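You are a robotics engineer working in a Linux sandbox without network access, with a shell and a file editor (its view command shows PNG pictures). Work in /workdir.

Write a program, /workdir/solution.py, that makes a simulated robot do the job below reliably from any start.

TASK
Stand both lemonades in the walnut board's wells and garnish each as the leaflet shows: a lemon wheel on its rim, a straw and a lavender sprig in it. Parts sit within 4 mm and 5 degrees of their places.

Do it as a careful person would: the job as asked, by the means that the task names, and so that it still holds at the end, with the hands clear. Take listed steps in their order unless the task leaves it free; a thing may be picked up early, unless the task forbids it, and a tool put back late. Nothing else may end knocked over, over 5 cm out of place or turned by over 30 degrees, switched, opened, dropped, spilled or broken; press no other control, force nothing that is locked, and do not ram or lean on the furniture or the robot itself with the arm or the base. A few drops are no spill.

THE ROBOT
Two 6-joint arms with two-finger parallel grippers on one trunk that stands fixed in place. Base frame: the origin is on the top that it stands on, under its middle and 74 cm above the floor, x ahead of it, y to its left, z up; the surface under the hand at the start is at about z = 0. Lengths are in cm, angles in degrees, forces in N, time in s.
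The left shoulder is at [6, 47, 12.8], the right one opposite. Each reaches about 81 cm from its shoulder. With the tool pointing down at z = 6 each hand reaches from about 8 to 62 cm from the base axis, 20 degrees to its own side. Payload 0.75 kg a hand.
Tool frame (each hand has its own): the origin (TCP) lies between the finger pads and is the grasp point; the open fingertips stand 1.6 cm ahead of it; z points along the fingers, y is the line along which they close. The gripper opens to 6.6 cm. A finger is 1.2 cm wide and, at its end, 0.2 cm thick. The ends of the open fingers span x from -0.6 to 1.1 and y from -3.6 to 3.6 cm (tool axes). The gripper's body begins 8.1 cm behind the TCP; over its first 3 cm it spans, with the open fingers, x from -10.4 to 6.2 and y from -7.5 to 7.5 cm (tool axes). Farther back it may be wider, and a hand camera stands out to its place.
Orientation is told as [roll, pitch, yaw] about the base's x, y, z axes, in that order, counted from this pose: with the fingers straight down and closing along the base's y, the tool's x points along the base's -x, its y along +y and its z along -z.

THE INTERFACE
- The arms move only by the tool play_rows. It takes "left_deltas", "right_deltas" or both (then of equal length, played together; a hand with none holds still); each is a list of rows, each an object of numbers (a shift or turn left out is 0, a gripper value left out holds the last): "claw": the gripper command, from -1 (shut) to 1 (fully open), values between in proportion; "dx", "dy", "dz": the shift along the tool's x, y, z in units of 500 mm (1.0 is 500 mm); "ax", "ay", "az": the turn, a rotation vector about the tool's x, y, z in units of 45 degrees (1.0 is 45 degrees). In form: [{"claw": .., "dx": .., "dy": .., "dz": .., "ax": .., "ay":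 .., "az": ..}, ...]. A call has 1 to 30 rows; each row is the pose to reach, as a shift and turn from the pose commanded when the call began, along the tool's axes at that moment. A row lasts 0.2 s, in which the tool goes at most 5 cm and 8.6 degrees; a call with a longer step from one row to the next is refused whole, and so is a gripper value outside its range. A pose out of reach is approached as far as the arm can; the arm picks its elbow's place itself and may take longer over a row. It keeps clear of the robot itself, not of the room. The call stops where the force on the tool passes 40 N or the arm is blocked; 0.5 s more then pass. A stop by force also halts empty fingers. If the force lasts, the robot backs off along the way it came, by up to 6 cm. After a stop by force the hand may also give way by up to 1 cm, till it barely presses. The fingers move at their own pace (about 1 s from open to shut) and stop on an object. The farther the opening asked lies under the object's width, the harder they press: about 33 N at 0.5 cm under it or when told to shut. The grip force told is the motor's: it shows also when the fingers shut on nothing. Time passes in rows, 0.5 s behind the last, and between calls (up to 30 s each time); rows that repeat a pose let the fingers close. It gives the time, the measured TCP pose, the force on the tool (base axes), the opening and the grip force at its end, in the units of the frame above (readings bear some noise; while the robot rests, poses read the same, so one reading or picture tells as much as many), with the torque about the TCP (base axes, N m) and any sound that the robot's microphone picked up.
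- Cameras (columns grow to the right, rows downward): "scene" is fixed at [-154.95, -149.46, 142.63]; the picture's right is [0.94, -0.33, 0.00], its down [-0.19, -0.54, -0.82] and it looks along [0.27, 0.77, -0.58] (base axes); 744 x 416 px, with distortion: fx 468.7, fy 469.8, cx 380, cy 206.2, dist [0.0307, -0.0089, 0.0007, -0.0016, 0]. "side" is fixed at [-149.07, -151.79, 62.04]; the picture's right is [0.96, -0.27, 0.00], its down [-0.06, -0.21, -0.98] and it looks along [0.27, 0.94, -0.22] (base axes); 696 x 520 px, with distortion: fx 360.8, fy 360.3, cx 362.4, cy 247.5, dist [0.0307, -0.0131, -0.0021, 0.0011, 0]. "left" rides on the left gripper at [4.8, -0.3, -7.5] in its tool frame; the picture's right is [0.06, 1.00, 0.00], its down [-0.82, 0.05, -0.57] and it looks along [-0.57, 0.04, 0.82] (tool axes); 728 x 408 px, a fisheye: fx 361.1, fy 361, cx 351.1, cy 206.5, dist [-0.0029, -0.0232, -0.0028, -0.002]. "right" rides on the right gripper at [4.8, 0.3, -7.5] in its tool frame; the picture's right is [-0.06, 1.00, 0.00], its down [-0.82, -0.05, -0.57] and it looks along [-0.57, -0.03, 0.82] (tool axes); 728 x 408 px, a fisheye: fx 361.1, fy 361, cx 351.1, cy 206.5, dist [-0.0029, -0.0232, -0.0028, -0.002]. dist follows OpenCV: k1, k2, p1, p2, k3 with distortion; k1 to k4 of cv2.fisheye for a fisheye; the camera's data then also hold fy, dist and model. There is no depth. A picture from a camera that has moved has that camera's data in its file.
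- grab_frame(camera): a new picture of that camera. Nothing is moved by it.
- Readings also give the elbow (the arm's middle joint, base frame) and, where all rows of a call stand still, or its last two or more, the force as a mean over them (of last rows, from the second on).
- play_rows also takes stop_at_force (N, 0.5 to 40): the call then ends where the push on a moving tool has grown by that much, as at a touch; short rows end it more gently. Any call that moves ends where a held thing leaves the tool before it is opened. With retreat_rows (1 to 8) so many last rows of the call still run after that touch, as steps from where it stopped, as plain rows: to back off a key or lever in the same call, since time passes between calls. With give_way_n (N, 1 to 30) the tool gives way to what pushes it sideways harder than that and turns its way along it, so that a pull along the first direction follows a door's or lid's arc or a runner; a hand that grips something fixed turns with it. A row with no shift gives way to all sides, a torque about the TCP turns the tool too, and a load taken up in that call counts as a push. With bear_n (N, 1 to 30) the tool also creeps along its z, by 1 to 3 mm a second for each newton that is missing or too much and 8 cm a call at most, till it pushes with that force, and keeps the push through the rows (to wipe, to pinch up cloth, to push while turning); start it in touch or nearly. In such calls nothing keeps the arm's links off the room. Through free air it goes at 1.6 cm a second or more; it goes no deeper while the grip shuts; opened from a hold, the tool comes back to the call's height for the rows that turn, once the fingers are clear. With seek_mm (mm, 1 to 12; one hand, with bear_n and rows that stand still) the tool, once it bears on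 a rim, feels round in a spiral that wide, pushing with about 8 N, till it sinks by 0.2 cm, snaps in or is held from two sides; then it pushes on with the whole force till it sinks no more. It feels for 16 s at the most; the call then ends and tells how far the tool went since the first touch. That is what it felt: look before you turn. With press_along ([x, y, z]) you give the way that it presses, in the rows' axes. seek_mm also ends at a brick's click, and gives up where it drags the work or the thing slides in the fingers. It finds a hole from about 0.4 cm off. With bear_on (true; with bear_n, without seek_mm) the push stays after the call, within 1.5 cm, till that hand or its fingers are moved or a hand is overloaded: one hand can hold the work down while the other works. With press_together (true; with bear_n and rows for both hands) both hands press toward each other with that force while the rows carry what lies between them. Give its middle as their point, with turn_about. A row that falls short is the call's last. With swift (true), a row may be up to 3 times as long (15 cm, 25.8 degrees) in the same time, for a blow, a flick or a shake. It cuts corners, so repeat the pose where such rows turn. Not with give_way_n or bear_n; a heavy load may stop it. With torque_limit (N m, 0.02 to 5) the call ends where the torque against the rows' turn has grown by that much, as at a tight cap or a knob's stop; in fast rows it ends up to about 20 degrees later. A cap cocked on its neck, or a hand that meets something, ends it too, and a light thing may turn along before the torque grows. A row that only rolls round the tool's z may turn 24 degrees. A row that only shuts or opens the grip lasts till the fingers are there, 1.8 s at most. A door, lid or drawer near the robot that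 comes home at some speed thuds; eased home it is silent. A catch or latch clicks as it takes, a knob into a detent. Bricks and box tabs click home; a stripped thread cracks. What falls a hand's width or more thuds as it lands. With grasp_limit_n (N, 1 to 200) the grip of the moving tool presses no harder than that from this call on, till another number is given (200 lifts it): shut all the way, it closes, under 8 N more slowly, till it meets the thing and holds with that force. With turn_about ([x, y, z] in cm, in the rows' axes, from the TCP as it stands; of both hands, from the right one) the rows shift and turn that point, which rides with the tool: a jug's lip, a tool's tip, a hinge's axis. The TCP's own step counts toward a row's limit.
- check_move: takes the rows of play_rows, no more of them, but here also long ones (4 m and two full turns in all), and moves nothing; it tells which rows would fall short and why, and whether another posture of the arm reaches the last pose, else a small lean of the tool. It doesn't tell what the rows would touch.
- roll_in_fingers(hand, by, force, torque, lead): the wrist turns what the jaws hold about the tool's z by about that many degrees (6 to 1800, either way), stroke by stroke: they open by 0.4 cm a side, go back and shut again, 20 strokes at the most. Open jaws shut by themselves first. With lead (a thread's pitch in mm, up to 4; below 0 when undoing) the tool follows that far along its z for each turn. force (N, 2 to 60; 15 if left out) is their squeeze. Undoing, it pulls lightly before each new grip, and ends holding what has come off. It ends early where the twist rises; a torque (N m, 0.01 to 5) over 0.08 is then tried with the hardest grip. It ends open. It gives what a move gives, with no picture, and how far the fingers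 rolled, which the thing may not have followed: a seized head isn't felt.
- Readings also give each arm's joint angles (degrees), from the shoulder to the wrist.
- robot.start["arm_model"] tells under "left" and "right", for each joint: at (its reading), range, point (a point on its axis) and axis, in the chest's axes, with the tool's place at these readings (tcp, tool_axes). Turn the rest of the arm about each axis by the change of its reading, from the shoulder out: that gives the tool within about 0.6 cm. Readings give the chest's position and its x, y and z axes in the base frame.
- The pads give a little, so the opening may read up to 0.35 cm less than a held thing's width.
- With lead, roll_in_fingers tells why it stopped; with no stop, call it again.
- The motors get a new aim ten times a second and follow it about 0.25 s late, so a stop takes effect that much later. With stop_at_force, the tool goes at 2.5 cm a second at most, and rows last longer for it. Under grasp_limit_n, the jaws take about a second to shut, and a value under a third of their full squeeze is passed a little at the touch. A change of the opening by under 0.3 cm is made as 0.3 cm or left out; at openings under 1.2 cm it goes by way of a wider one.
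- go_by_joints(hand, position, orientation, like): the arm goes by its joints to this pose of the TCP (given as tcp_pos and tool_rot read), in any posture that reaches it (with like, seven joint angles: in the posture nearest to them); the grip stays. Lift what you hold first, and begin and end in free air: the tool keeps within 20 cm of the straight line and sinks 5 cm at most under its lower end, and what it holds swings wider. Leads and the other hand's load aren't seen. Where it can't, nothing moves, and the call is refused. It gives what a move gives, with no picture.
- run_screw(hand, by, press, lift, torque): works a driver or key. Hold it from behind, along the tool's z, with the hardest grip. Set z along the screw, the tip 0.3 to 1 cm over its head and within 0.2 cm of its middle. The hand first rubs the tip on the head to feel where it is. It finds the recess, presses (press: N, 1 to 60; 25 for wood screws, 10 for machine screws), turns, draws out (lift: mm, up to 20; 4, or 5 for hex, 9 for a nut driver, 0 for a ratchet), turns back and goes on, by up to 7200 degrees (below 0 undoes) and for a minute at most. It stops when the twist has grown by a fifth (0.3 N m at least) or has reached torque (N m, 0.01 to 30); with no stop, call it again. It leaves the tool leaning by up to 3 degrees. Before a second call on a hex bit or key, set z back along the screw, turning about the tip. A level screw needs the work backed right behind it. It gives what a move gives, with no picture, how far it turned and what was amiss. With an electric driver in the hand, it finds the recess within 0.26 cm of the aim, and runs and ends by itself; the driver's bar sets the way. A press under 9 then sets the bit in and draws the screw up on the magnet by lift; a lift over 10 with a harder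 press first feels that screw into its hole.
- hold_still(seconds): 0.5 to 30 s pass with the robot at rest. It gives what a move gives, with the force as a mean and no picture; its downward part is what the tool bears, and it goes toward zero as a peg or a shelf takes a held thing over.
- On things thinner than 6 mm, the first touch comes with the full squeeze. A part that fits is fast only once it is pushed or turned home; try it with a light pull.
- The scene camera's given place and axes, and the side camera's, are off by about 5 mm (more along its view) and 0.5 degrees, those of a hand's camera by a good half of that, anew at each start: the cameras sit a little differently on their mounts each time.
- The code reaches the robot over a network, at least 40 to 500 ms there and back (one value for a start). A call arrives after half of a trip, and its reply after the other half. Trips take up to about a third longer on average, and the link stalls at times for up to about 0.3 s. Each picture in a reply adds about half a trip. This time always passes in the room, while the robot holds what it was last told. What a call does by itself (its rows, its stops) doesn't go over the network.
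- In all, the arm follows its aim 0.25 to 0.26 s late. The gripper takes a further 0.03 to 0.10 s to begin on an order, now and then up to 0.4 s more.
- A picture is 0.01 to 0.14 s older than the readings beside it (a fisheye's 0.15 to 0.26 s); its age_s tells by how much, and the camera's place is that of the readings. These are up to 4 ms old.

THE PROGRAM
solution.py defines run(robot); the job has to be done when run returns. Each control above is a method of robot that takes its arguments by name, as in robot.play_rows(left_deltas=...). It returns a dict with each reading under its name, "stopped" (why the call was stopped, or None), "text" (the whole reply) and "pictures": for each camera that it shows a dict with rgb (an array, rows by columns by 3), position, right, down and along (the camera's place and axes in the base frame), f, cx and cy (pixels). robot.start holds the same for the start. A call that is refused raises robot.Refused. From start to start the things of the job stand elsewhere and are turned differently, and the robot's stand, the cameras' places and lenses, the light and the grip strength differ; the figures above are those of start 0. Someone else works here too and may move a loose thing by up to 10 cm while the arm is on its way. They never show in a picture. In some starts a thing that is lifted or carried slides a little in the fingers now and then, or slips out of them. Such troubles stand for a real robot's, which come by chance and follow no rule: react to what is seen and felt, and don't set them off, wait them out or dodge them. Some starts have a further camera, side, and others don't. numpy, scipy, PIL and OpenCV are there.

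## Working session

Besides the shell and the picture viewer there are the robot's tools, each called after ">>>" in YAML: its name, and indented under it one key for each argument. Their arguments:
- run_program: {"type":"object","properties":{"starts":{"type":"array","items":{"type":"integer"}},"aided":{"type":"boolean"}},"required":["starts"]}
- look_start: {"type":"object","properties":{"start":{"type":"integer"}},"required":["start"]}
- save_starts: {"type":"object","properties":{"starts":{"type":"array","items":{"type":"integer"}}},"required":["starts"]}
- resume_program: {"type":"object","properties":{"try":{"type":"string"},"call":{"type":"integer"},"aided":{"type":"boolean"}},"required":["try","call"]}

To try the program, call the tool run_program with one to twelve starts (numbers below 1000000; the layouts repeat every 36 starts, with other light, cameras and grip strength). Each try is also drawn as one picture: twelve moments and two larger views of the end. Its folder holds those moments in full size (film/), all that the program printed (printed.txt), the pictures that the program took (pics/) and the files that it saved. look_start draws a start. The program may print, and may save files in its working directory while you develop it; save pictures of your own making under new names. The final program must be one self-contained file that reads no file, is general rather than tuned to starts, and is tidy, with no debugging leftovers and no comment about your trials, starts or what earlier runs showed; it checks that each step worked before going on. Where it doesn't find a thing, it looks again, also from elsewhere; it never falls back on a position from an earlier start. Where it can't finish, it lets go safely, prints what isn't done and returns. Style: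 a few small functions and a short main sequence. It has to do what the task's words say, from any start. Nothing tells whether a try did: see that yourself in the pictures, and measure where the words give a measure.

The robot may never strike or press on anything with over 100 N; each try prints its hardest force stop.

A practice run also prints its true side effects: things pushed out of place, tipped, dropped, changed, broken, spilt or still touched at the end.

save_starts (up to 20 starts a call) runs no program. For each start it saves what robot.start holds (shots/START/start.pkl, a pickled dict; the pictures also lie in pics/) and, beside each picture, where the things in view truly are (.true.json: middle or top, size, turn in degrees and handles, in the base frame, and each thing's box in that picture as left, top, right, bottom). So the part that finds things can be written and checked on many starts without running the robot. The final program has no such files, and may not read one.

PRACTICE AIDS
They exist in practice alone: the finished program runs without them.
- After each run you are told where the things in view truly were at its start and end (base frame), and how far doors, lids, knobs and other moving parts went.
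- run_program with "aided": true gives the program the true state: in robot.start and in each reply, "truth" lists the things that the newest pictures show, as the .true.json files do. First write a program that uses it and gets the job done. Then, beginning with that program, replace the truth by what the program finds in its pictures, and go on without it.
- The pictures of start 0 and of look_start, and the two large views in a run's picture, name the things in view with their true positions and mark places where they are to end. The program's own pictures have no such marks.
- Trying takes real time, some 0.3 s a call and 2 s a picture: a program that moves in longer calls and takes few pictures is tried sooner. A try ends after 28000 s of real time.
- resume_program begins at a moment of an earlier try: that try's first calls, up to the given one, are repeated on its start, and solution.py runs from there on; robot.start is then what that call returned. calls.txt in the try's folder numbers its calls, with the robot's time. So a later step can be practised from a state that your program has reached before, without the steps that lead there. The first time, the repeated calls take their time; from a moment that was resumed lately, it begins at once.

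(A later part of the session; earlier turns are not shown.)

View /tmp/s.png

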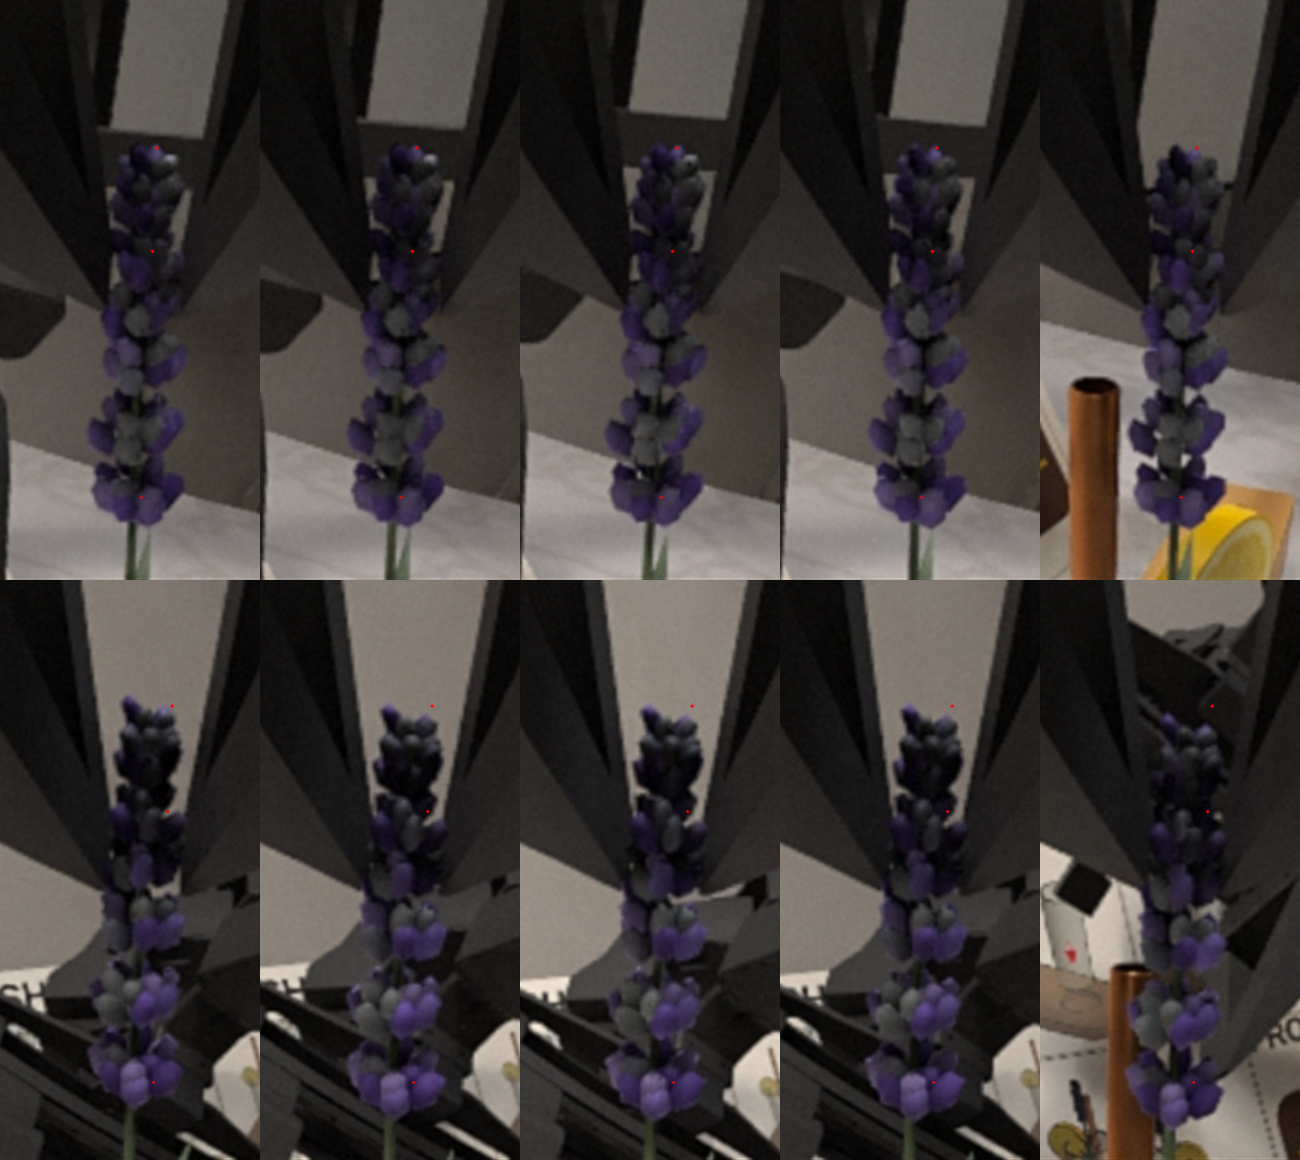

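```bash
cd /workdir; ls; ls src dev old runs; wc -l src/*.py; cat src/a_geom.py src/b_view.py
```

```text
__pycache__
dev
old
pics
runs
shots
solution.py
src
start0
dev:
ba_fit.py
ba_lens.py
ba_match.py
cache.py
data.py
devkit.py
lab1.py
lib.py
mk.sh
rec.py
sheet.py
smoke.py
t_survey.py
tools_layout.py

old:
a_geom.py
b_view.py
c_arm.py
d_plan.py
dev
e_cell.py
src_0714

runs:
003_start28
004_start0
005_start12
005_start19
005_start2
005_start24
005_start28
005_start6
006_start6
007_start15
008_start3
009_start3
010_start3
011_start3
012_start3
013_start3
014_start3
015_start0
015_start3
016_start0

src:
a_geom.py
b_view.py
c_things.py
d_arm.py
e_plan.py
f_cell.py
g_steps.py
z_main.py
  162 src/a_geom.py
  169 src/b_view.py
  271 src/c_things.py
  189 src/d_arm.py
  124 src/e_plan.py
  126 src/f_cell.py
  196 src/g_steps.py
   22 src/z_main.py
 1259 total
"""Two garnished lemonades on the walnut board.

Both arms first calibrate themselves on the board with their hand cameras. The left arm then
stands the glasses in the wells, the right arm sets the lemon wheels and the straws, and the left
arm adds the lavender. Every step is aimed by sight and checked afterwards.

Lengths are in cm and angles in degrees. A pose is [x, y, z, yaw, pitch, tilt] of the TCP: the
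fingers point down, lean by pitch toward the heading yaw, and by tilt to its left.
"""
from copy import copy
from itertools import product
from types import SimpleNamespace

import cv2
import numpy as np
from scipy.ndimage import gaussian_filter, gaussian_filter1d, map_coordinates, maximum_filter1d
from scipy.optimize import least_squares
from scipy.spatial.transform import Rotation

X, Y, Z = np.eye(3)
DOWN = np.diag([-1.0, 1.0, -1.0])
SIDE = {"left": 1, "right": -1}
UPPER_ARM, FOREARM, HAND, KINK = 30.594, 30.0, 19.97, 11.31
JOINT_LOW = np.array([-170, -100, 16, -165, 22, -168])
JOINT_HIGH = np.array([170, 66, 165, 165, 122, 168])
OPEN = 6.6
FRICTION = np.array([0.17, 0.5, 0.5, 0.15, 0.13, 0.15])  # half of each joint's dead band


class Trouble(Exception):
    """A step cannot be done as planned."""


class Missing(Trouble):
    """A thing is not where it ought to be."""


# ---------------------------------------------------------------- geometry

def unit(v):
    return v / (np.linalg.norm(v, axis=-1, keepdims=True) + 1e-12)


def dot(a, b):
    return np.sum(a * b, -1)


def turn(vector):
    """Rotation matrices for rotation vectors in degrees."""
    return Rotation.from_rotvec(np.radians(vector)).as_matrix()


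def turned_by(R):
    return np.degrees(Rotation.from_matrix(R).as_rotvec())


def about(axis, angle):
    """Rotation matrices for turns about a unit axis."""
    angle, K = np.radians(angle), np.cross(np.eye(3), axis)
    return np.eye(3) + np.multiply.outer(np.sin(angle), K) + np.multiply.outer(1 - np.cos(angle), K @ K)


def swing(a, b):
    """The least turn from one unit vector to another."""
    return turn(unit(np.cross(a, b)) * angle_between(a, b))


def angle_between(a, b):
    return np.degrees(np.arctan2(np.linalg.norm(np.cross(a, b), axis=-1), dot(a, b)))


def heading(angle):
    return about(Z, angle) @ X


def bearing(v):
    return np.degrees(np.arctan2(v[..., 1], v[..., 0]))


def wrap(angle, middle=0.0, period=360.0):
    return (angle - middle + period / 2) % period - period / 2 + middle


def ring(n):
    return heading(np.arange(n) * 360.0 / n)


def axes_of(pose):
    """The tool's axes at a pose, as columns."""
    return about(Z, pose[..., 3]) @ about(Y, -pose[..., 4]) @ about(X, pose[..., 5]) @ DOWN


def pose_of(hand, p, R):
    yaw, pitch, tilt = Rotation.from_matrix(R @ DOWN).as_euler("ZYX", degrees=True).T
    return np.concatenate([p, np.stack([wrap(yaw, -65 * SIDE[hand]), -pitch, tilt], -1)], -1)


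def shifted(poses, by):
    return poses + np.concatenate([by, 0 * by], -1)


def backed(poses, distance):
    """Poses drawn back along the fingers."""
    return shifted(poses, -distance * axes_of(poses)[..., 2])


def shoulder(hand):
    return np.array([6.0, 47.0 * SIDE[hand], 12.8])


def forward(hand, q):
    """TCP, tool axes, elbow and wrist for joint angles."""
    s, (q1, q2, q3, q4, q5, q6) = SIDE[hand], np.moveaxis(q, -1, 0)
    waist = about(Z, -s * q1)
    elbow = shoulder(hand) + UPPER_ARM * (waist @ about(Y, q2 + KINK))[..., 2]
    fore = waist @ about(Y, q2 + q3)
    wrist = elbow + FOREARM * fore[..., 2]
    R = fore @ about(Z, -s * q4) @ about(Y, q5) @ about(Z, -s * q6)
    return wrist + HAND * R[..., 2], R, elbow, wrist


def inverse(hand, p, R):
    """Joint angles for a TCP and tool axes; out of reach, the elbow comes out past its limit."""
    s, w = SIDE[hand], p - HAND * R[..., 2] - shoulder(hand)
    d = np.linalg.norm(w, axis=-1)
    lean = np.degrees(np.arccos(w[..., 2] / d))
    up, down = (np.degrees(np.arccos(np.clip((a * a + d * d - b * b) / (2 * a * d), -1, 1)))
                for a, b in ((UPPER_ARM, FOREARM), (FOREARM, UPPER_ARM)))
    fore = about(Z, bearing(w)) @ about(Y, lean + down)
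    W = np.swapaxes(fore, -1, -2) @ R
    q4 = np.degrees(np.arctan2(W[..., 1, 2], W[..., 0, 2]))
    q5 = np.degrees(np.arccos(np.clip(W[..., 2, 2], -1, 1)))
    q6 = np.degrees(np.arctan2(W[..., 2, 1], -W[..., 2, 0]))
    return np.stack([-s * bearing(w), lean - up - KINK, up + down + KINK, -s * q4, q5, -s * q6], -1)


class Camera:
    """A fisheye picture and where it was taken from."""

    def __init__(self, picture, p, R):
        self.picture, self.p, self.R = picture, p, R
        self.focal = np.array([picture["f"], picture["fy"]])
        self.middle = np.array([picture["cx"], picture["cy"]])
        self.size = np.array(picture["rgb"].shape[1::-1])

    def stretch(self, angle):
        return np.polyval(np.r_[self.picture["dist"][::-1], 1], np.minimum(angle, 1.25) ** 2)

    def pixels(self, points):
        v = (points - self.p) @ self.R
        angle = np.arctan2(np.hypot(v[..., 0], v[..., 1]), v[..., 2])
        return unit(v[..., :2]) * (angle * self.stretch(angle))[..., None] * self.focal + self.middle

    def rays(self, pixels):
        m = (pixels - self.middle) / self.focal
        angle = radius = np.linalg.norm(m, axis=-1, keepdims=True)
        for _ in range(8):
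            angle = radius / self.stretch(angle)
        return np.concatenate([unit(m) * np.sin(angle), np.cos(angle)], -1) @ self.R.T

    def holds(self, pixels, margin=3):
        return np.all((pixels > margin) & (pixels < self.size - 1 - margin), -1)


# ---------------------------------------------------------------- pictures

# A finger in tool axes, y counted from its pad: the edges that the hand's camera sees, and its hull.
FINGER_EDGES = np.array([[1.71, 2.17, -2.78], [0.86, 0.03, 1.70], [-0.13, -0.01, 1.58], [-2.42, 0.64, -4.70]])
FINGER_HULL = np.vstack([FINGER_EDGES, [[2.3, 2.7, -5.0], [2.15, 2.65, -3.5], [2.15, 0.6, -3.5], [1.8, 3.2, -6.5],
                                        [-2.9, 0.7, -6.2], [-2.0, 3.4, -7.0], [1.5, 0.6, -7.0]]])
# Hues as ranges of log(red / green) and of log(green / blue) in white light.
HUES = {"walnut": (0.12, 0.55, 0.05, 0.5), "lemon": (-0.1, 0.25, 0.55, 3.0), "copper": (0.32, 0.9, 0.3, 1.3),
        "drink": (0.18, 1.0, -1.0, -0.15), "bloom": (-0.05, 0.32, -1.0, -0.15), "leaf": (-0.6, -0.03, 0.08, 0.9)}


def finger_points(points, gap):
    """Points of both fingers at an opening."""
    return ((points + Y * gap / 2) * np.array([[[1, 1, 1]], [[1, -1, 1]]])).reshape(-1, 3)


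def sample(image, pixels):
    return map_coordinates(image, [pixels[..., 1], pixels[..., 0]], order=1, mode="nearest")


class View(Camera):
    """A hand camera's picture with its colour maps and the part of it that the fingers leave free."""

    def __init__(self, picture, tool, mount, gap):
        super().__init__(picture, *mount)
        hidden = np.zeros(self.size[::-1], np.uint8)
        for hull in finger_points(FINGER_HULL, gap).reshape(2, -1, 3):
            pixels = self.pixels(np.linspace(hull[:, None], hull[None], 5).reshape(-1, 3))
            cv2.fillConvexPoly(hidden, cv2.convexHull(pixels.astype(np.int32)), 1)
        self.free = 1 - cv2.dilate(hidden, np.ones((7, 7)))
        self.tool, self.gap, self.p, self.R = tool, gap, tool[0] + tool[1] @ mount[0], tool[1] @ mount[1]
        rgb = picture["rgb"].astype(np.float32) + 6
        grey = (rgb.min(2) > 80) & (rgb.max(2) < np.minimum(255, 1.35 * rgb.min(2)))
        if grey.sum() > 500:
            rgb /= np.median(rgb[grey] / rgb[grey].mean(1, keepdims=True), 0)
        red, green, blue = np.log(cv2.GaussianBlur(rgb, (0, 0), 0.7)).transpose(2, 0, 1)
        self.maps = {"light": np.log(rgb.mean(2)), "blue": rgb[..., 2] / 255,
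                     "red": red - green, "yellow": green - blue, "warm": red - blue}

    def at(self, name, pixels):
        if name not in self.maps:
            red, yellow, limits = self.maps["red"], self.maps["yellow"], HUES[name]
            inside = np.min([red - limits[0], limits[1] - red, yellow - limits[2], limits[3] - yellow], 0)
            self.maps[name] = np.clip(0.5 + inside / 0.1, 0, 1)
        return sample(self.maps[name], pixels)

    def shows(self, pixels):
        return self.holds(pixels) & (sample(self.free, pixels) > 0)

    def moved(self, change):
        """This view with the camera shifted and turned about the TCP."""
        other, D, (p, R) = copy(self), turn(change[3:]), self.tool
        other.tool, other.p, other.R = (p + change[:3], D @ R), p + change[:3] + D @ (self.p - p), D @ self.R
        return other


def probe(view, thing, curve, steps):
    """Look across one curve of a thing's outline.

    Gives, for its points in view: where they are, how their pixels move across the curve with them,
    the curve's normals in the picture, and how much each step along these looks like the edge.
    """
    points, along, outward, response = curve
    points = thing.place(points)
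    shown = view.shows(view.pixels(points))
    points, along, outward = points[shown], along[shown] @ thing.R.T, outward[shown] @ thing.R.T
    pixels = view.pixels(points)
    slopes = (view.pixels(points[:, None] + 0.01 * np.eye(3)) - pixels[:, None]) / 0.01
    normals = unit(np.einsum("ni,nij->nj", along, slopes))[:, ::-1] * [1, -1]
    normals *= np.sign(np.einsum("ni,nij,nj->n", outward, slopes, normals))[:, None]
    slopes = dot(slopes, normals[:, None])

    def spots(offset):
        return pixels[:, None] + (steps + offset)[..., None] * normals[:, None]

    strength = response(lambda name, d=0: view.at(name, spots(d)), np.linalg.norm(slopes, axis=1, keepdims=True))
    return points, slopes, normals, np.maximum(strength, 0) * view.shows(spots(0))


def find_edges(view, thing, reach):
    """Seek a thing's outline in a picture, within reach of where it ought to be.

    Gives the outline's points in view, their slopes, how many pixels outward their edges lie
    (nan where there is none), and the number of each point's curve.
    """
    steps = np.linspace(-1, 1, 49) * max(2.5, reach * view.focal[0] / np.linalg.norm(thing.p - view.p))
    parts = [probe(view, thing, curve, steps) for curve in thing.outline(thing.local(view.p))]
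    points, slopes, normals, strength = map(np.concatenate, zip(*parts))
    strength = gaussian_filter1d(strength, max(0.5, 0.4 / (steps[1] - steps[0])), axis=1)
    crests = np.sqrt(np.minimum(strength, 4)) * (strength > 1) * (strength == maximum_filter1d(strength, 3, axis=1))
    crests[:, [0, -1]] = 0
    shifts = (np.linspace(0, 1, 9)[:, None, None] * ring(32)[:, :2]).reshape(-1, 2)
    index = np.rint((normals @ shifts.T + 1) * 24).astype(int)
    votes = np.take_along_axis(gaussian_filter1d(crests, 2.5, axis=1), index, 1).sum(0) * (1 - 0.3 * dot(shifts, shifts))
    crests *= np.exp(-((np.arange(49) - index[:, [np.argmax(votes)]]) / 14) ** 2)
    gaps = np.where(crests.max(1) > 0.05, steps[np.argmax(crests, 1)], np.nan)
    return points, slopes, gaps, np.repeat(range(len(parts)), [len(part[0]) for part in parts])


def spread(shift, angle):
    """How far something may be off its pose: along x, y and z, then about them."""
    return np.r_[np.broadcast_to(shift, 3), np.broadcast_to(angle, 3)] + 1e-4


FIXED, STRAY = spread(0, 0), spread(0.15, 0.25)  # a view to go by, and one from another posture


def measure(views, things, spreads, reaches=(0.8, 0.4, 0.15, 0.08)):
    """Shift and turn views and things, within their spreads, till the outlines lie on the pictures' edges.

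    The result has the moved views and things, their covariance, and for each view and thing how many
    points of the outline are in view (shown) and how many lie on an edge (hits).
    """
    n, spreads = len(views), np.concatenate(spreads)
    x = np.zeros(len(spreads))
    for reach in reaches:
        moved = [item.moved(change) for item, change in zip([*views, *things], x.reshape(-1, 6))]
        rows, notes = [], []
        for i, j in product(range(n), range(n, len(moved))):
            points, slopes, gaps, curves = find_edges(moved[i], moved[j], reach)
            row = np.zeros((len(points), len(moved), 6))
            for k, centre, sign in ((i, moved[i].tool[0], -1), (j, moved[j].p, 1)):
                row[:, k] = sign * np.c_[slopes, np.radians(np.cross(points - centre, slopes))]
            pair, scale = i * len(things) + j - n, np.linalg.norm(slopes, axis=1)
            rows.append(row.reshape(len(points), len(x)))
            notes.append(np.c_[gaps, np.hypot(0.4, moved[j].FUZZ * scale), 0.2 * reach * scale, 10 * pair + curves])
        gaps, error, slack, curves = np.vstack(notes).T
        found, pairs = ~np.isnan(gaps), (curves // 10).astype(int)
        step, covariance, misses = solve(np.vstack(rows)[found], gaps[found], error[found], slack[found],
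                                         curves[found], x, spreads)
        x = x + step
    moved = [item.moved(change) for item, change in zip([*views, *things], x.reshape(-1, 6))]
    shown, hits = (np.bincount(chosen, minlength=n * len(things)).reshape(n, -1)
                   for chosen in (pairs, pairs[found][np.abs(misses) < 2 * error[found]]))
    return SimpleNamespace(views=moved[:n], things=moved[n:], covariance=covariance, shown=shown, hits=hits)


def quality(fit, thing=0, views=slice(None)):
    """About the share of a thing's outline that a measurement found in some of its views."""
    return fit.hits[views, thing].sum() / (fit.shown[views, thing].sum() + 30)


def solve(slopes, gaps, error, slack, curves, x, spreads):
    """One robust step of measure. Blur and glare may make each curve as a whole seem a little wider or thinner."""
    member = curves[:, None] == np.unique(curves)
    A, prior = np.c_[slopes, member], np.r_[spreads, np.full(member.shape[1], 0.5)] ** -2
    x, misses = np.pad(x, (0, member.shape[1])), np.zeros(len(gaps))
    trust = 1 / (error ** 2 * np.maximum(1, member @ member.sum(0) / 20))
    for _ in range(6):
        weight = trust / (1 + (misses / np.maximum(error, slack)) ** 2) ** 1.5
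        covariance = np.linalg.inv(A.T * weight @ A + np.diag(prior))
        step = covariance @ (A.T @ (weight * gaps) - prior * x)
        misses = gaps - A @ step
    return step[:len(spreads)], covariance[:len(spreads), :len(spreads)], misses


def grid(low, high, step):
    return np.stack(np.meshgrid(*(np.arange(a, b, step) for a, b in zip(low, high)), indexing="ij"), -1)


def peaks(score, cells, count, apart):
    """The best cells of a score, no two of them close together."""
    score, cells, best = score.ravel().copy(), cells.reshape(score.size, -1), []
    while len(best) < count and score.max() > 0:
        best.append(cells[np.argmax(score)])
        score[np.linalg.norm(cells[:, :2] - best[-1][:2], axis=1) < apart] = 0
    return best
```

```bash
cd /workdir; cat src/c_things.py src/d_arm.py
```

```text
# ---------------------------------------------------------------- things
# An outline is a list of curves: points, tangents, outward normals, and a function that tells how much a
# spot looks like that edge (1 and more: enough). It gets at(map, pixels outward) and the pixels to a cm.

def rise(at, name, offset=0.0):
    """How much a map grows outward."""
    return at(name, offset + 0.8) - at(name, offset - 0.8)


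def trough(at, name, half):
    """How much lower a map is in a stripe of some half width than on both sides of it."""
    return np.minimum(rise(at, name, half), -rise(at, name, -half))


def prism(eye, rim, normals, up, low, high, count=5):
    """The outline of a prism as an eye sees it."""
    facing, parts = dot(eye - rim, normals) > 0, []
    for height, out in ((low, -up), (high, up)):
        edge = facing != (dot(eye - height * up, out) > 0)
        parts.append((rim[edge] + height * up, np.cross(up, normals[edge]), np.where(facing[:, None], out, normals)[edge]))
    for i in np.flatnonzero(facing != np.roll(facing, 1)):
        parts.append(line(rim[i] + low * up, rim[i] + high * up, normals[i], count))
    return joined(parts)


def line(a, b, outward, count):
    return np.linspace(a, b, count + 2)[1:-1], np.tile(b - a, (count, 1)), np.tile(outward, (count, 1))


def joined(parts):
    return tuple(map(np.concatenate, zip(*parts)))


def column(low, high, radius, step):
    """Balls [x, y, z, radius] along the z axis."""
    heights = np.linspace(low + radius, high - radius, int(np.ceil((high - low - 2 * radius) / step)) + 1)
    return np.c_[np.outer(heights, Z), np.full(len(heights), radius)]


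class Thing:
    """A thing at a pose. Its p is the point by which it is gripped, GRIP above the origin of its shape.

    To find it: its HUE shows over the heights CORE, with RADIUS; at the start p is REST high, it is turned
    like one of TURNS and known to within SPREAD. A picture of it should show its MARKS. BALLS fill it.
    To take it: the HAND leans by one of PITCHES, comes from one of SPINS, squeezes with FORCE to one of the
    GAPS and lifts it by LIFT. To set it: SEAT is the place of its origin (outward, back, up) from the middle
    of a glass's foot; it halts at STAGES off that place, and is let go DROP above it.
    """
    GRIP, FUZZ, TURNS, SPINS = 0.0, 0.025, [np.eye(3)], np.arange(0, 360, 6)

    def __init__(self, p, R):
        self.p, self.R = p, R

    def place(self, points):
        return self.p + (points - self.GRIP * Z) @ self.R.T

    def local(self, points):
        return (points - self.p) @ self.R + self.GRIP * Z

    def moved(self, change):
        return type(self)(self.p + change[:3], turn(change[3:]) @ self.R)

    def carried(self, p, R):
        return type(self)(p + R @ self.p, R @ self.R)

    def seen_from(self, p, R):
        return type(self)(R.T @ (self.p - p), R.T @ self.R)

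    def balls(self):
        return self.place(self.BALLS[:, :3]), self.BALLS[:, 3]

    def stand(self):
        """What it stands in at the start, as [x, y, radius, bottom, top]."""
        return np.r_[self.p[:2], 0, 0, 0]

    def slumped(self, glass):
        """Other poses in which it may come to rest at a glass."""
        return []


class Fingers(Thing):
    """The open fingers, in tool axes."""

    def outline(self, eye):
        edges = zip(FINGER_EDGES, FINGER_EDGES[1:], (X, -Y, -Y), (14, 6, 16))
        curve = map(finger_points, joined(line(*edge) for edge in edges), (OPEN, 0, 0))
        return [(*curve, lambda at, cm: 18 * rise(at, "blue") * (at("blue", -4) < 0.35))]


class Board(Thing):
    """The board, with its x toward the left well."""
    HALF, CORNER, TOP, FLOOR, WELLS, WELL_RADIUS = np.array([12.5, 6.0]), 2.58, 1.7, 0.8, np.outer([6, -6], X), 2.73
    BALLS = np.array([[x, y, -1.3, 3.0] for x in np.linspace(-9.8, 9.8, 6) for y in (-3.3, 0, 3.3)])
    MARKS = np.array([[x, y, 1.7] for x in (-12, 0, 12) for y in (-5.5, 5.5)])

    def rim(self, count):
        points = ring(count)[:, :2] * self.HALF
        points /= np.abs(points / self.HALF).max(1, keepdims=True)
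        core = np.clip(points, self.CORNER - self.HALF, self.HALF - self.CORNER)
        normals = np.c_[unit(points - core), np.zeros(count)]
        return np.c_[core, np.zeros(count)] + self.CORNER * normals, normals

    def outline(self, eye):
        def edge(at, cm):
            wood = np.maximum(at("warm", -2.5), at("warm", -4.5)) - at("warm", 3) > 0.1
            return 22 * rise(at, "blue") * wood * (at("blue", 3) > 0.25)

        def well_edge(at, cm):
            return 11 * rise(at, "light") * (at("red", 2.5) > 0.1) * (at("red", -4) > 0.1) * (at("yellow", -4) > 0)

        curves = [(*prism(eye, *self.rim(140), Z, 0, self.TOP, 1), edge)]
        for well in self.WELLS:
            far = ring(40)[dot(ring(40), unit(well - eye)) > 0.15]
            curves.append((well + self.TOP * Z + self.WELL_RADIUS * far, np.cross(Z, far), far, well_edge))
        return curves


class Glass(Thing):
    NAME, HUE, CORE, RADIUS, REST = "glass", "drink", (6, 11), 2.0, 11.5
    GRIP, HEIGHT, LEVEL, RIM = 11.5, 15.0, 11.15, 2.8
    BALLS, SPREAD = column(0, 15, 2.9, 2), spread((1, 1, 0.3), 0.2)
    MARKS = np.vstack([np.outer([0.5, 7], Z), 2.8 * ring(4) + 15 * Z])
    HAND, PITCHES, FORCE, GAPS, LIFT = "left", (30, 22, 38, 46), 30, (5.1, 6.0), 3.0
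    SEAT, STAGES, DROP = (0, 0, 0), [(0, 0, 3.2), (0, 0, 1.2), (0, 0, 0.35)], -0.1

    def outline(self, eye):
        def rim(at, cm):
            return 7 * trough(at, "light", np.maximum(0.8, 0.09 * cm))

        def wall(at, cm):
            return 16 * rise(at, "yellow") * (at("yellow", -2) < 0.1)

        points, along, outward = prism(eye, 2.6 * ring(36), ring(36), Z, 0, self.LEVEL, 14)
        points[:, :2] *= np.interp(points[:, 2:], [0, 10.5, self.LEVEL], [2.47, 2.7, 2.5]) / 2.6
        return [(self.HEIGHT * Z + self.RIM * ring(60), np.cross(Z, ring(60)), ring(60), rim), (points, along, outward, wall)]


class Wheel(Thing):
    """A lemon wheel about its middle, with y across its faces and the slit downward."""
    NAME, HUE, CORE, RADIUS, REST = "lemon wheel", "lemon", (0.6, 2.2), 0.8, 4.9
    GRIP, TURNS, SPINS = 1.7, about(Z, np.array([-60, 0, 60])), np.array([0, 180])
    BALLS = np.array([[2 * np.cos(a), 0, 2 * np.sin(a), 0.5] for a in np.radians(np.arange(0, 360, 20))])
    SPREAD, MARKS = spread((1, 1, 0.3), (0.5, 0.5, 20)), np.array([[2.4, 0, 0], [-2.4, 0, 0], [0, 0, -2], [0, 0, 0]])
    HAND, PITCHES, FORCE, GAPS, LIFT = "right", (35, 28, 42, 20, 50, 10), 5, (0.35, 0.9), 4.5
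    SEAT, STAGES, DROP = (2.8, 0, 14.6), [(0, 0, 5), (0, 0, 3.3), (0, 0, 0.5)], -0.05

    def stand(self):
        return np.r_[(self.p + 3.3 * self.R[:, 0] * np.sign(self.R[0, 0]))[:2], 4.8, 0, 3.6]

    def outline(self, eye):
        def edge(at, cm):
            return -7 * rise(at, "yellow") * (at("yellow", -2) > 0.4) * (at("red", -2) < 0.35)

        normals = ring(60)[:, [0, 2, 1]]
        curve = prism(eye, 2.5 * normals, normals, Y, -0.35, 0.35)
        curves = [(*(part[(np.abs(curve[0][:, 0]) > 0.6) | (curve[0][:, 2] > 0)] for part in curve), edge)]
        if abs(unit(eye)[1]) > 0.5:
            face = 0.35 * np.sign(eye[1]) * Y
            curves.append((*joined(line(face + [0.2 * s, 0, -1.9], face + [0.2 * s, 0, 0.2], -s * X, 7) for s in (1, -1)), edge))
        return curves


class Stick(Thing):
    PITCHES, DROP = (55, 48, 62, 40), 0.2

    def sunk(self):
        """How much of its length is hidden in the drink, or in what it stands in."""
        foot = self.place(0 * Z)[2]
        return np.clip(((12.2 if foot > 1.4 else 7) - foot) / self.R[2, 2], 0, 12)

    def slumped(self, glass):
        foot = self.place(0 * Z)
        axes = unit(glass.place(2.3 * ring(12) + glass.HEIGHT * Z) - foot)
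        return [type(self)(foot + self.GRIP * axis, swing(self.R[:, 2], axis) @ self.R) for axis in axes]


class Straw(Stick):
    NAME, HUE, CORE, RADIUS, REST = "straw", "copper", (7, 19.5), 0.3, 18.9
    GRIP, LENGTH = 18.3, 20.0
    BALLS, SPREAD, MARKS = column(0, 20, 0.45, 1), spread((1, 1, 0.3), 0.7), np.outer([0, 4, 8, 11, 14, 16.5], Z)
    HAND, FORCE, GAPS, LIFT = "right", 12, (0.45, 1.0), 6.5
    SEAT, STAGES = (-0.6, 0.8, 1.2), [(-1.5, 2, 16.5), (0, 0, 15), (0, 0, 1)]

    def stand(self):
        return np.r_[self.p[:2], 4, 0, 5]

    def outline(self, eye):
        def edge(at, cm):
            return -8 * rise(at, "warm") * (at("red", -np.maximum(1.5, 0.15 * cm)) > 0.22)

        return [(*prism(eye, 0.4 * ring(16), ring(16), Z, self.sunk(), self.LENGTH, 40), edge)]


class Sprig(Stick):
    NAME, HUE, CORE, RADIUS, REST = "lavender sprig", "bloom", (20.3, 21.9), 0.4, 20.5
    GRIP, LENGTH, FUZZ = 21.6, 23.0, 0.08
    TURNS = about(Z, np.arange(0, 360, 60)) @ about(Y, 23)
    BALLS, SPREAD = np.vstack([column(0, 17.7, 0.3, 1), column(17.7, 23, 0.6, 1)]), spread((1, 1, 0.3), (3, 3, 25))
    MARKS = np.outer([0, 3, 7, 11, 15, 18], Z)
    HAND, FORCE, GAPS, LIFT = "left", 3, (0.7, 1.4), 9.5
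    SEAT, STAGES = (-0.6, -0.8, 1.25), [(-1.5, -2, 16.5), (0, 0, 15), (0, 0, 1)]

    def stand(self):
        return np.r_[self.place(4.9 * Z)[:2], 2.8, 0, 7]

    def outline(self, eye):
        def head(at, cm):
            inside = np.mean([at("yellow", d * cm) for d in (-0.4, -0.2, 0, 0.2, 0.4)], 0)
            return 9 * (np.minimum(at("yellow", -0.75 * cm), at("yellow", 0.75 * cm)) - inside) * (inside < -0.08)

        def stem(at, cm):
            core = np.mean([at("leaf", d * cm) for d in (-0.24, -0.12, -0.06, 0, 0, 0.06, 0.12, 0.24)], 0)
            return 5 * core * (1 - np.minimum(at("leaf", -1.2 * cm), at("leaf", 1.2 * cm))) * (
                1 + np.clip(trough(at, "light", np.maximum(0.8, 0.12 * cm)), 0, 0.3))

        def end(at, cm):
            return 7 * (at("yellow", 0.25 * cm) - at("yellow", -0.25 * cm)) * (at("yellow", -0.25 * cm) < -0.1)

        side = unit(np.cross(Z, eye))
        ends = joined(line(z * Z - 0.3 * side, z * Z + 0.3 * side, s * Z, 3) for z, s in ((17.7, -1), (22.8, 1)))
        return [(*line(17.8 * Z, 22.6 * Z, side, 20), head), (*line(self.sunk() * Z, 17.6 * Z, side, 44), stem), (*ends, end)]


def varied(views, point, count):
    """Some of the views, near to a point and from directions that differ."""
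    sights = np.array([view.p - point for view in views]).reshape(-1, 3)
    apart, chosen = np.ones(len(views)), []
    for _ in range(min(count, len(views))):
        chosen.append(np.argmax(apart / np.linalg.norm(sights, axis=1)))
        apart = np.minimum(apart, np.linalg.norm(unit(sights) - unit(sights[chosen[-1]]), axis=1))
    return [views[i] for i in chosen]


def spot(kind, views, low, high):
    """Things of a kind that stand between two corners, the surest first: where the views agree on their hue."""
    cells = grid(low, high, 0.4)
    heights = kind.REST - kind.GRIP + np.linspace(*kind.CORE, 5)
    points = np.dstack([cells, np.zeros(cells.shape[:2])])[:, :, None] + np.outer(heights, Z)
    votes = count = 0
    for view in views:
        pixels = view.pixels(points)
        shown = view.shows(pixels)
        votes, count = votes + np.mean(view.at(kind.HUE, pixels) * shown, -1), count + shown.mean(-1)
    score = gaussian_filter(np.maximum(votes / (count + 0.8) - 0.3, 0), kind.RADIUS / 0.8) - 0.02
    fits = []
    for cell in peaks(score, cells, 6, 4):
        p = np.r_[cell, kind.REST]
        near = varied([view for view in views if view.shows(view.pixels(p[None]))[0]], p, 6)
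        if len(near) > 1:
            spreads = [STRAY] * len(near) + [kind.SPREAD]
            tries = [measure(near, [kind(p, R)], spreads, (1.5, 0.8, 0.4)) for R in kind.TURNS]
            fits.append(measure(near, max(tries, key=lambda fit: fit.hits.sum()).things, spreads))
    return sorted(fits, key=quality, reverse=True)


def spot_board(view, count=3):
    """Likely poses of the board: a walnut patch of its shape on bright ground."""
    cells = grid((-10, -45), (50, 45), 0.5)
    pixels = view.pixels(np.dstack([cells, np.full(cells.shape[:2], 1.2)]))
    wood, shown = view.at("walnut", pixels), view.shows(pixels)
    bright = (view.at("blue", pixels) > 0.4) * (view.at("red", pixels) < 0.1)
    scores, turns = [], about(Z, np.arange(0, 180, 6))
    for R in turns:
        local = np.abs(grid((-17, -17), (17.1, 17.1), 0.5) @ R[:2, :2])
        inner, outer = (np.all(local < Board.HALF + margin, -1) * 1.0 for margin in (0, 3))
        scores.append(sum(cv2.filter2D(image * shown, -1, kernel, borderType=cv2.BORDER_CONSTANT) for image, kernel in
                          ((wood - 0.3 - 0.5 * bright, inner), (0.3 * bright - wood, outer - inner))))
    places = np.dstack([cells, np.argmax(scores, 0)])
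    return [Board(np.r_[x, y, 0], turns[int(i)]) for x, y, i in peaks(np.max(scores, 0), places, count, 5)]


# ---------------------------------------------------------------- arms

# The hand as balls [x, y, z, radius] in tool axes; the fingers' y is counted from the pad.
FINGER_BALLS = np.array([[0.3, 0.1, 1.1, 0.55], [0.3, 0.4, 0.1, 0.75], [0.2, 0.9, -1.2, 1.0], [0.8, 1.4, -2.7, 1.2],
                         [-0.9, 1.4, -2.7, 1.2], [1.0, 1.6, -4.6, 1.4], [-1.5, 1.6, -4.6, 1.4], [0.6, 2.0, -6.8, 1.8],
                         [-1.5, 2.0, -6.8, 1.8]])
BODY_BALLS = np.array([[-0.4, y, -10.6, 3.0] for y in (-5.2, -1.8, 1.8, 5.2)] + [
    [5.0, 0, -8.3, 1.6], [-8.0, 0, -10.6, 3.0], [-4.5, 0, -11.5, 2.6], [0, 0, -14.5, 4.0], [0, 0, -20, 3.6]])
# Prior spreads of an arm's calibration: six joint offsets, a shift, and a turn of the camera.
CALIBRATION_SPREAD = np.array([1.5, 1.2, 1.2, 3.5, 1.8, 3.5, 0.35, 0.35, 0.25, 0.2, 0.2, 0.2])


class Arm:
    """One arm: where it truly is, what its camera sees, and how to move it against its joints' friction."""

    def __init__(self, robot, hand):
        self.robot, self.hand = robot, hand
        self.calibration, self.slack = np.zeros(12), np.zeros(6)
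        self.held = None  # in tool axes
        self.read(robot.start)
        p, R = forward(hand, self.q)[:2]
        self.picture = robot.start["pictures"][hand]
        eye, axes = self.given_eye(self.picture)
        self.given_mount = self.mount = R.T @ (eye - p), R.T @ axes

    @staticmethod
    def given_eye(picture):
        axes = np.array([picture["right"], picture["down"], picture["along"]], float).T
        return np.array(picture["position"], float), Rotation.from_matrix(axes).as_matrix()

    def read(self, reply):
        R = Rotation.from_euler("xyz", reply[self.hand + "_tool_rot"], degrees=True).as_matrix() @ DOWN
        self.q = inverse(self.hand, np.array(reply[self.hand + "_tcp_pos"], float), R)
        self.gap, self.reply = reply[self.hand + "_finger_gap"], reply

    def true_tool(self, q, calibration=None):
        calibration = self.calibration if calibration is None else calibration
        p, R = forward(self.hand, q + calibration[:6])[:2]
        return p + calibration[6:9], R

    def true_mount(self, calibration=None):
        D = turn((self.calibration if calibration is None else calibration)[9:])
        return 1.6 * Z + D @ (self.mount[0] - 1.6 * Z), D @ self.mount[1]

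    @property
    def tool(self):
        return self.true_tool(self.q)

    @property
    def pose(self):
        return pose_of(self.hand, *self.tool)

    def joints(self, poses):
        """The readings at which the tool truly has these poses."""
        return inverse(self.hand, poses[..., :3] - self.calibration[6:9], axes_of(poses)) - self.calibration[:6]

    def view_of(self, picture, gap):
        eye, axes = self.given_eye(picture)
        R = axes @ self.given_mount[1].T
        q = inverse(self.hand, eye - R @ self.given_mount[0], R)
        view = View(picture, self.true_tool(q), self.true_mount(), gap)
        view.q = q
        return view

    def look(self):
        self.wait(0.5)
        return self.view_of(self.robot.grab_frame(camera=self.hand)["pictures"][self.hand], self.gap)

    def wait(self, seconds):
        self.read(self.robot.hold_still(seconds=seconds))

    def balls(self, poses, empty=False):
        """Centres and radii of balls that fill the arm, the hand and its load (or the open hand) at some poses."""
        load, sizes = self.held.balls() if self.held and not empty else (np.zeros((0, 3)), [])
        local = np.vstack([finger_points(FINGER_BALLS[:, :3], OPEN if empty else self.gap), BODY_BALLS[:, :3], load])
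        hand = poses[..., None, :3] + local @ np.swapaxes(axes_of(poses), -1, -2)
        elbow, wrist = forward(self.hand, self.joints(poses))[2:]
        links = [shoulder(self.hand) + t * (elbow - shoulder(self.hand)) for t in (0.55, 0.7, 0.85, 1)]
        links += [elbow + t * (wrist - elbow) for t in (0.2, 0.4, 0.6, 0.8)]
        radii = np.r_[np.tile(FINGER_BALLS[:, 3], 2), BODY_BALLS[:, 3], sizes, [3.2] * 8]
        return np.concatenate([hand, np.stack(links, -2)], -2), radii

    def play(self, poses, **options):
        """Play rows through some poses. Each joint is led by its friction's dead band, and eased at the end."""
        slack, last, aims = self.slack, self.q, [self.q + FRICTION * self.slack]
        for q in self.joints(poses):
            slack, last = np.clip(slack + (q - last) / 0.05, -1, 1), q
            aims.append(q + FRICTION * slack)
        aims = np.array(aims + [aims[-1], last])
        elbow, wrist = forward(self.hand, aims)[2:]
        aims[:, 1] -= 0.02 * np.linalg.norm((wrist - shoulder(self.hand))[:, :2], axis=1)
        aims[:, 2] -= 0.017 * np.linalg.norm((wrist - elbow)[:, :2], axis=1)
        p, R = forward(self.hand, aims)[:2]
        rows = np.c_[(p[1:] - p[0]) @ R[0] / 50, turned_by(R[0].T @ R[1:]) / 45]
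        rows = [dict(zip(("dx", "dy", "dz", "ax", "ay", "az"), row)) for row in rows.tolist()]
        self.read(self.robot.play_rows(**{self.hand + "_deltas": rows}, **options))
        self.slack = np.clip((last - self.q) / FRICTION, -1, 1)
        if self.held and self.gap < self.held.GAPS[0]:
            name, self.held = self.held.NAME, None
            raise Missing(f"the {name} has slipped out of the fingers")
        if self.reply["stopped"]:
            raise Trouble(f"the {self.hand} arm was stopped: {self.reply['stopped']}")

    def move(self, *corners, step=2.5, **options):
        """Go straight from corner to corner."""
        poses = polyline([self.pose, *corners], step, 2 * step)[1:]
        for part in np.array_split(poses, int(np.ceil(len(poses) / 27))):
            self.play(part, **options)

    def settle(self, goal, within=0.1, lean=0.5, tries=6, step=1.0):
        """Move to a pose and correct till the readings agree with it."""
        for _ in range(tries):
            self.move(goal, step=step)
            p, R = self.tool
            miss = turned_by(R @ axes_of(goal).T)
            if np.linalg.norm(p - goal[:3]) < within and np.hypot(*miss[:2]) < lean and abs(miss[2]) < 0.8:
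                break

    def grip(self, gap, force=None):
        limit = {"grasp_limit_n": force} if force else {}
        rows = [{"claw": float(np.clip(2 * gap / OPEN - 1, -1, 1))}] * 4
        self.read(self.robot.play_rows(**{self.hand + "_deltas": rows}, **limit))


def polyline(corners, step, turn_step):
    """Poses along straight lines between corners, evenly spaced."""
    poses = [corners[0]]
    for a, b in zip(corners, corners[1:]):
        n = max(np.linalg.norm((b - a)[:3]) / step, turning(a, b) / turn_step, 1)
        poses += list(np.linspace(a, b, int(np.ceil(n)) + 1)[1:])
    return np.array(poses)


def turning(a, b):
    """An upper bound on the angle through which the tool turns from pose a to pose b."""
    yaw, pitch, tilt = np.moveaxis(np.abs(b - a)[..., 3:], -1, 0)
    lean = np.sin(np.radians(np.maximum(np.abs(a[..., 4]), np.abs(b[..., 4]))))
    return np.sqrt(yaw ** 2 + pitch ** 2 + tilt ** 2 + 2 * yaw * tilt * lean)


def fit_mount(arm, views):
    """Find where the camera sits on the hand, from the open fingers' edges in the mean of some pictures."""
    picture = dict(views[0].picture, rgb=np.mean([view.picture["rgb"] for view in views], 0))
    view = View(picture, (np.zeros(3), np.eye(3)), arm.given_mount, OPEN)
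    view.free[:] = 1
    fit = measure([view], [Fingers(np.zeros(3), np.eye(3))], [spread(0.25, 0.3), FIXED], (0.6, 0.3, 0.15, 0.07, 0.04))
    if fit.hits.sum() > 0.6 * fit.shown.sum():
        arm.mount = fit.views[0].p, fit.views[0].R


def sight_board(view, guesses):
    """Measure a view's camera against the board; None if the board is near none of the guesses.

    Gives the guess, and a function that tells how badly a camera pose and a board go with the picture.
    """
    fits = [measure([view], [guess], [spread(2, 3), FIXED], (2, 1.2, 0.6, 0.3, 0.2)) for guess in guesses]
    fit = max(fits, key=lambda fit: fit.hits.sum() ** 2 / (fit.shown.sum() + 1), default=None)
    if not fit or fit.hits.sum() < max(70, 0.6 * fit.shown.sum()):
        return None
    seen, guess = fit.views[0], fit.things[0]
    whiten = np.linalg.inv(np.linalg.cholesky(fit.covariance[:6, :6] + np.diag(spread(0.1, 0.2) ** 2)))

    def misfit(p, R, board):
        D, lever = guess.R @ board.R.T @ R @ seen.R.T, seen.tool[0] - seen.p
        return whiten @ np.r_[guess.place(board.local(p)) - seen.p + D @ lever - lever, turned_by(D)]

    return guess, misfit


def calibrate(arms, sightings, board):
    """Fit both arms' calibrations and the board's pose to all sightings (arm, readings, misfit) of the board."""
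    def board_at(x):
        return board.moved(np.r_[x[:2], 0, 0, 0, x[2]])

    def misfits(x):
        rows = [x[3:] / np.tile(CALIBRATION_SPREAD, len(arms))]
        for arm, q, misfit in sightings:
            calibration = x[3:].reshape(-1, 12)[arms.index(arm)]
            (p, R), (eye, axes) = arm.true_tool(q, calibration), arm.true_mount(calibration)
            row = misfit(p + R @ eye, R @ axes, board_at(x))
            rows.append(row / (1 + row @ row / 40) ** 0.25)
        return np.concatenate(rows)

    x = least_squares(misfits, np.concatenate([np.zeros(3)] + [arm.calibration for arm in arms]), max_nfev=12).x
    for arm, calibration in zip(arms, x[3:].reshape(-1, 12)):
        arm.calibration = calibration
    return board_at(x)
```

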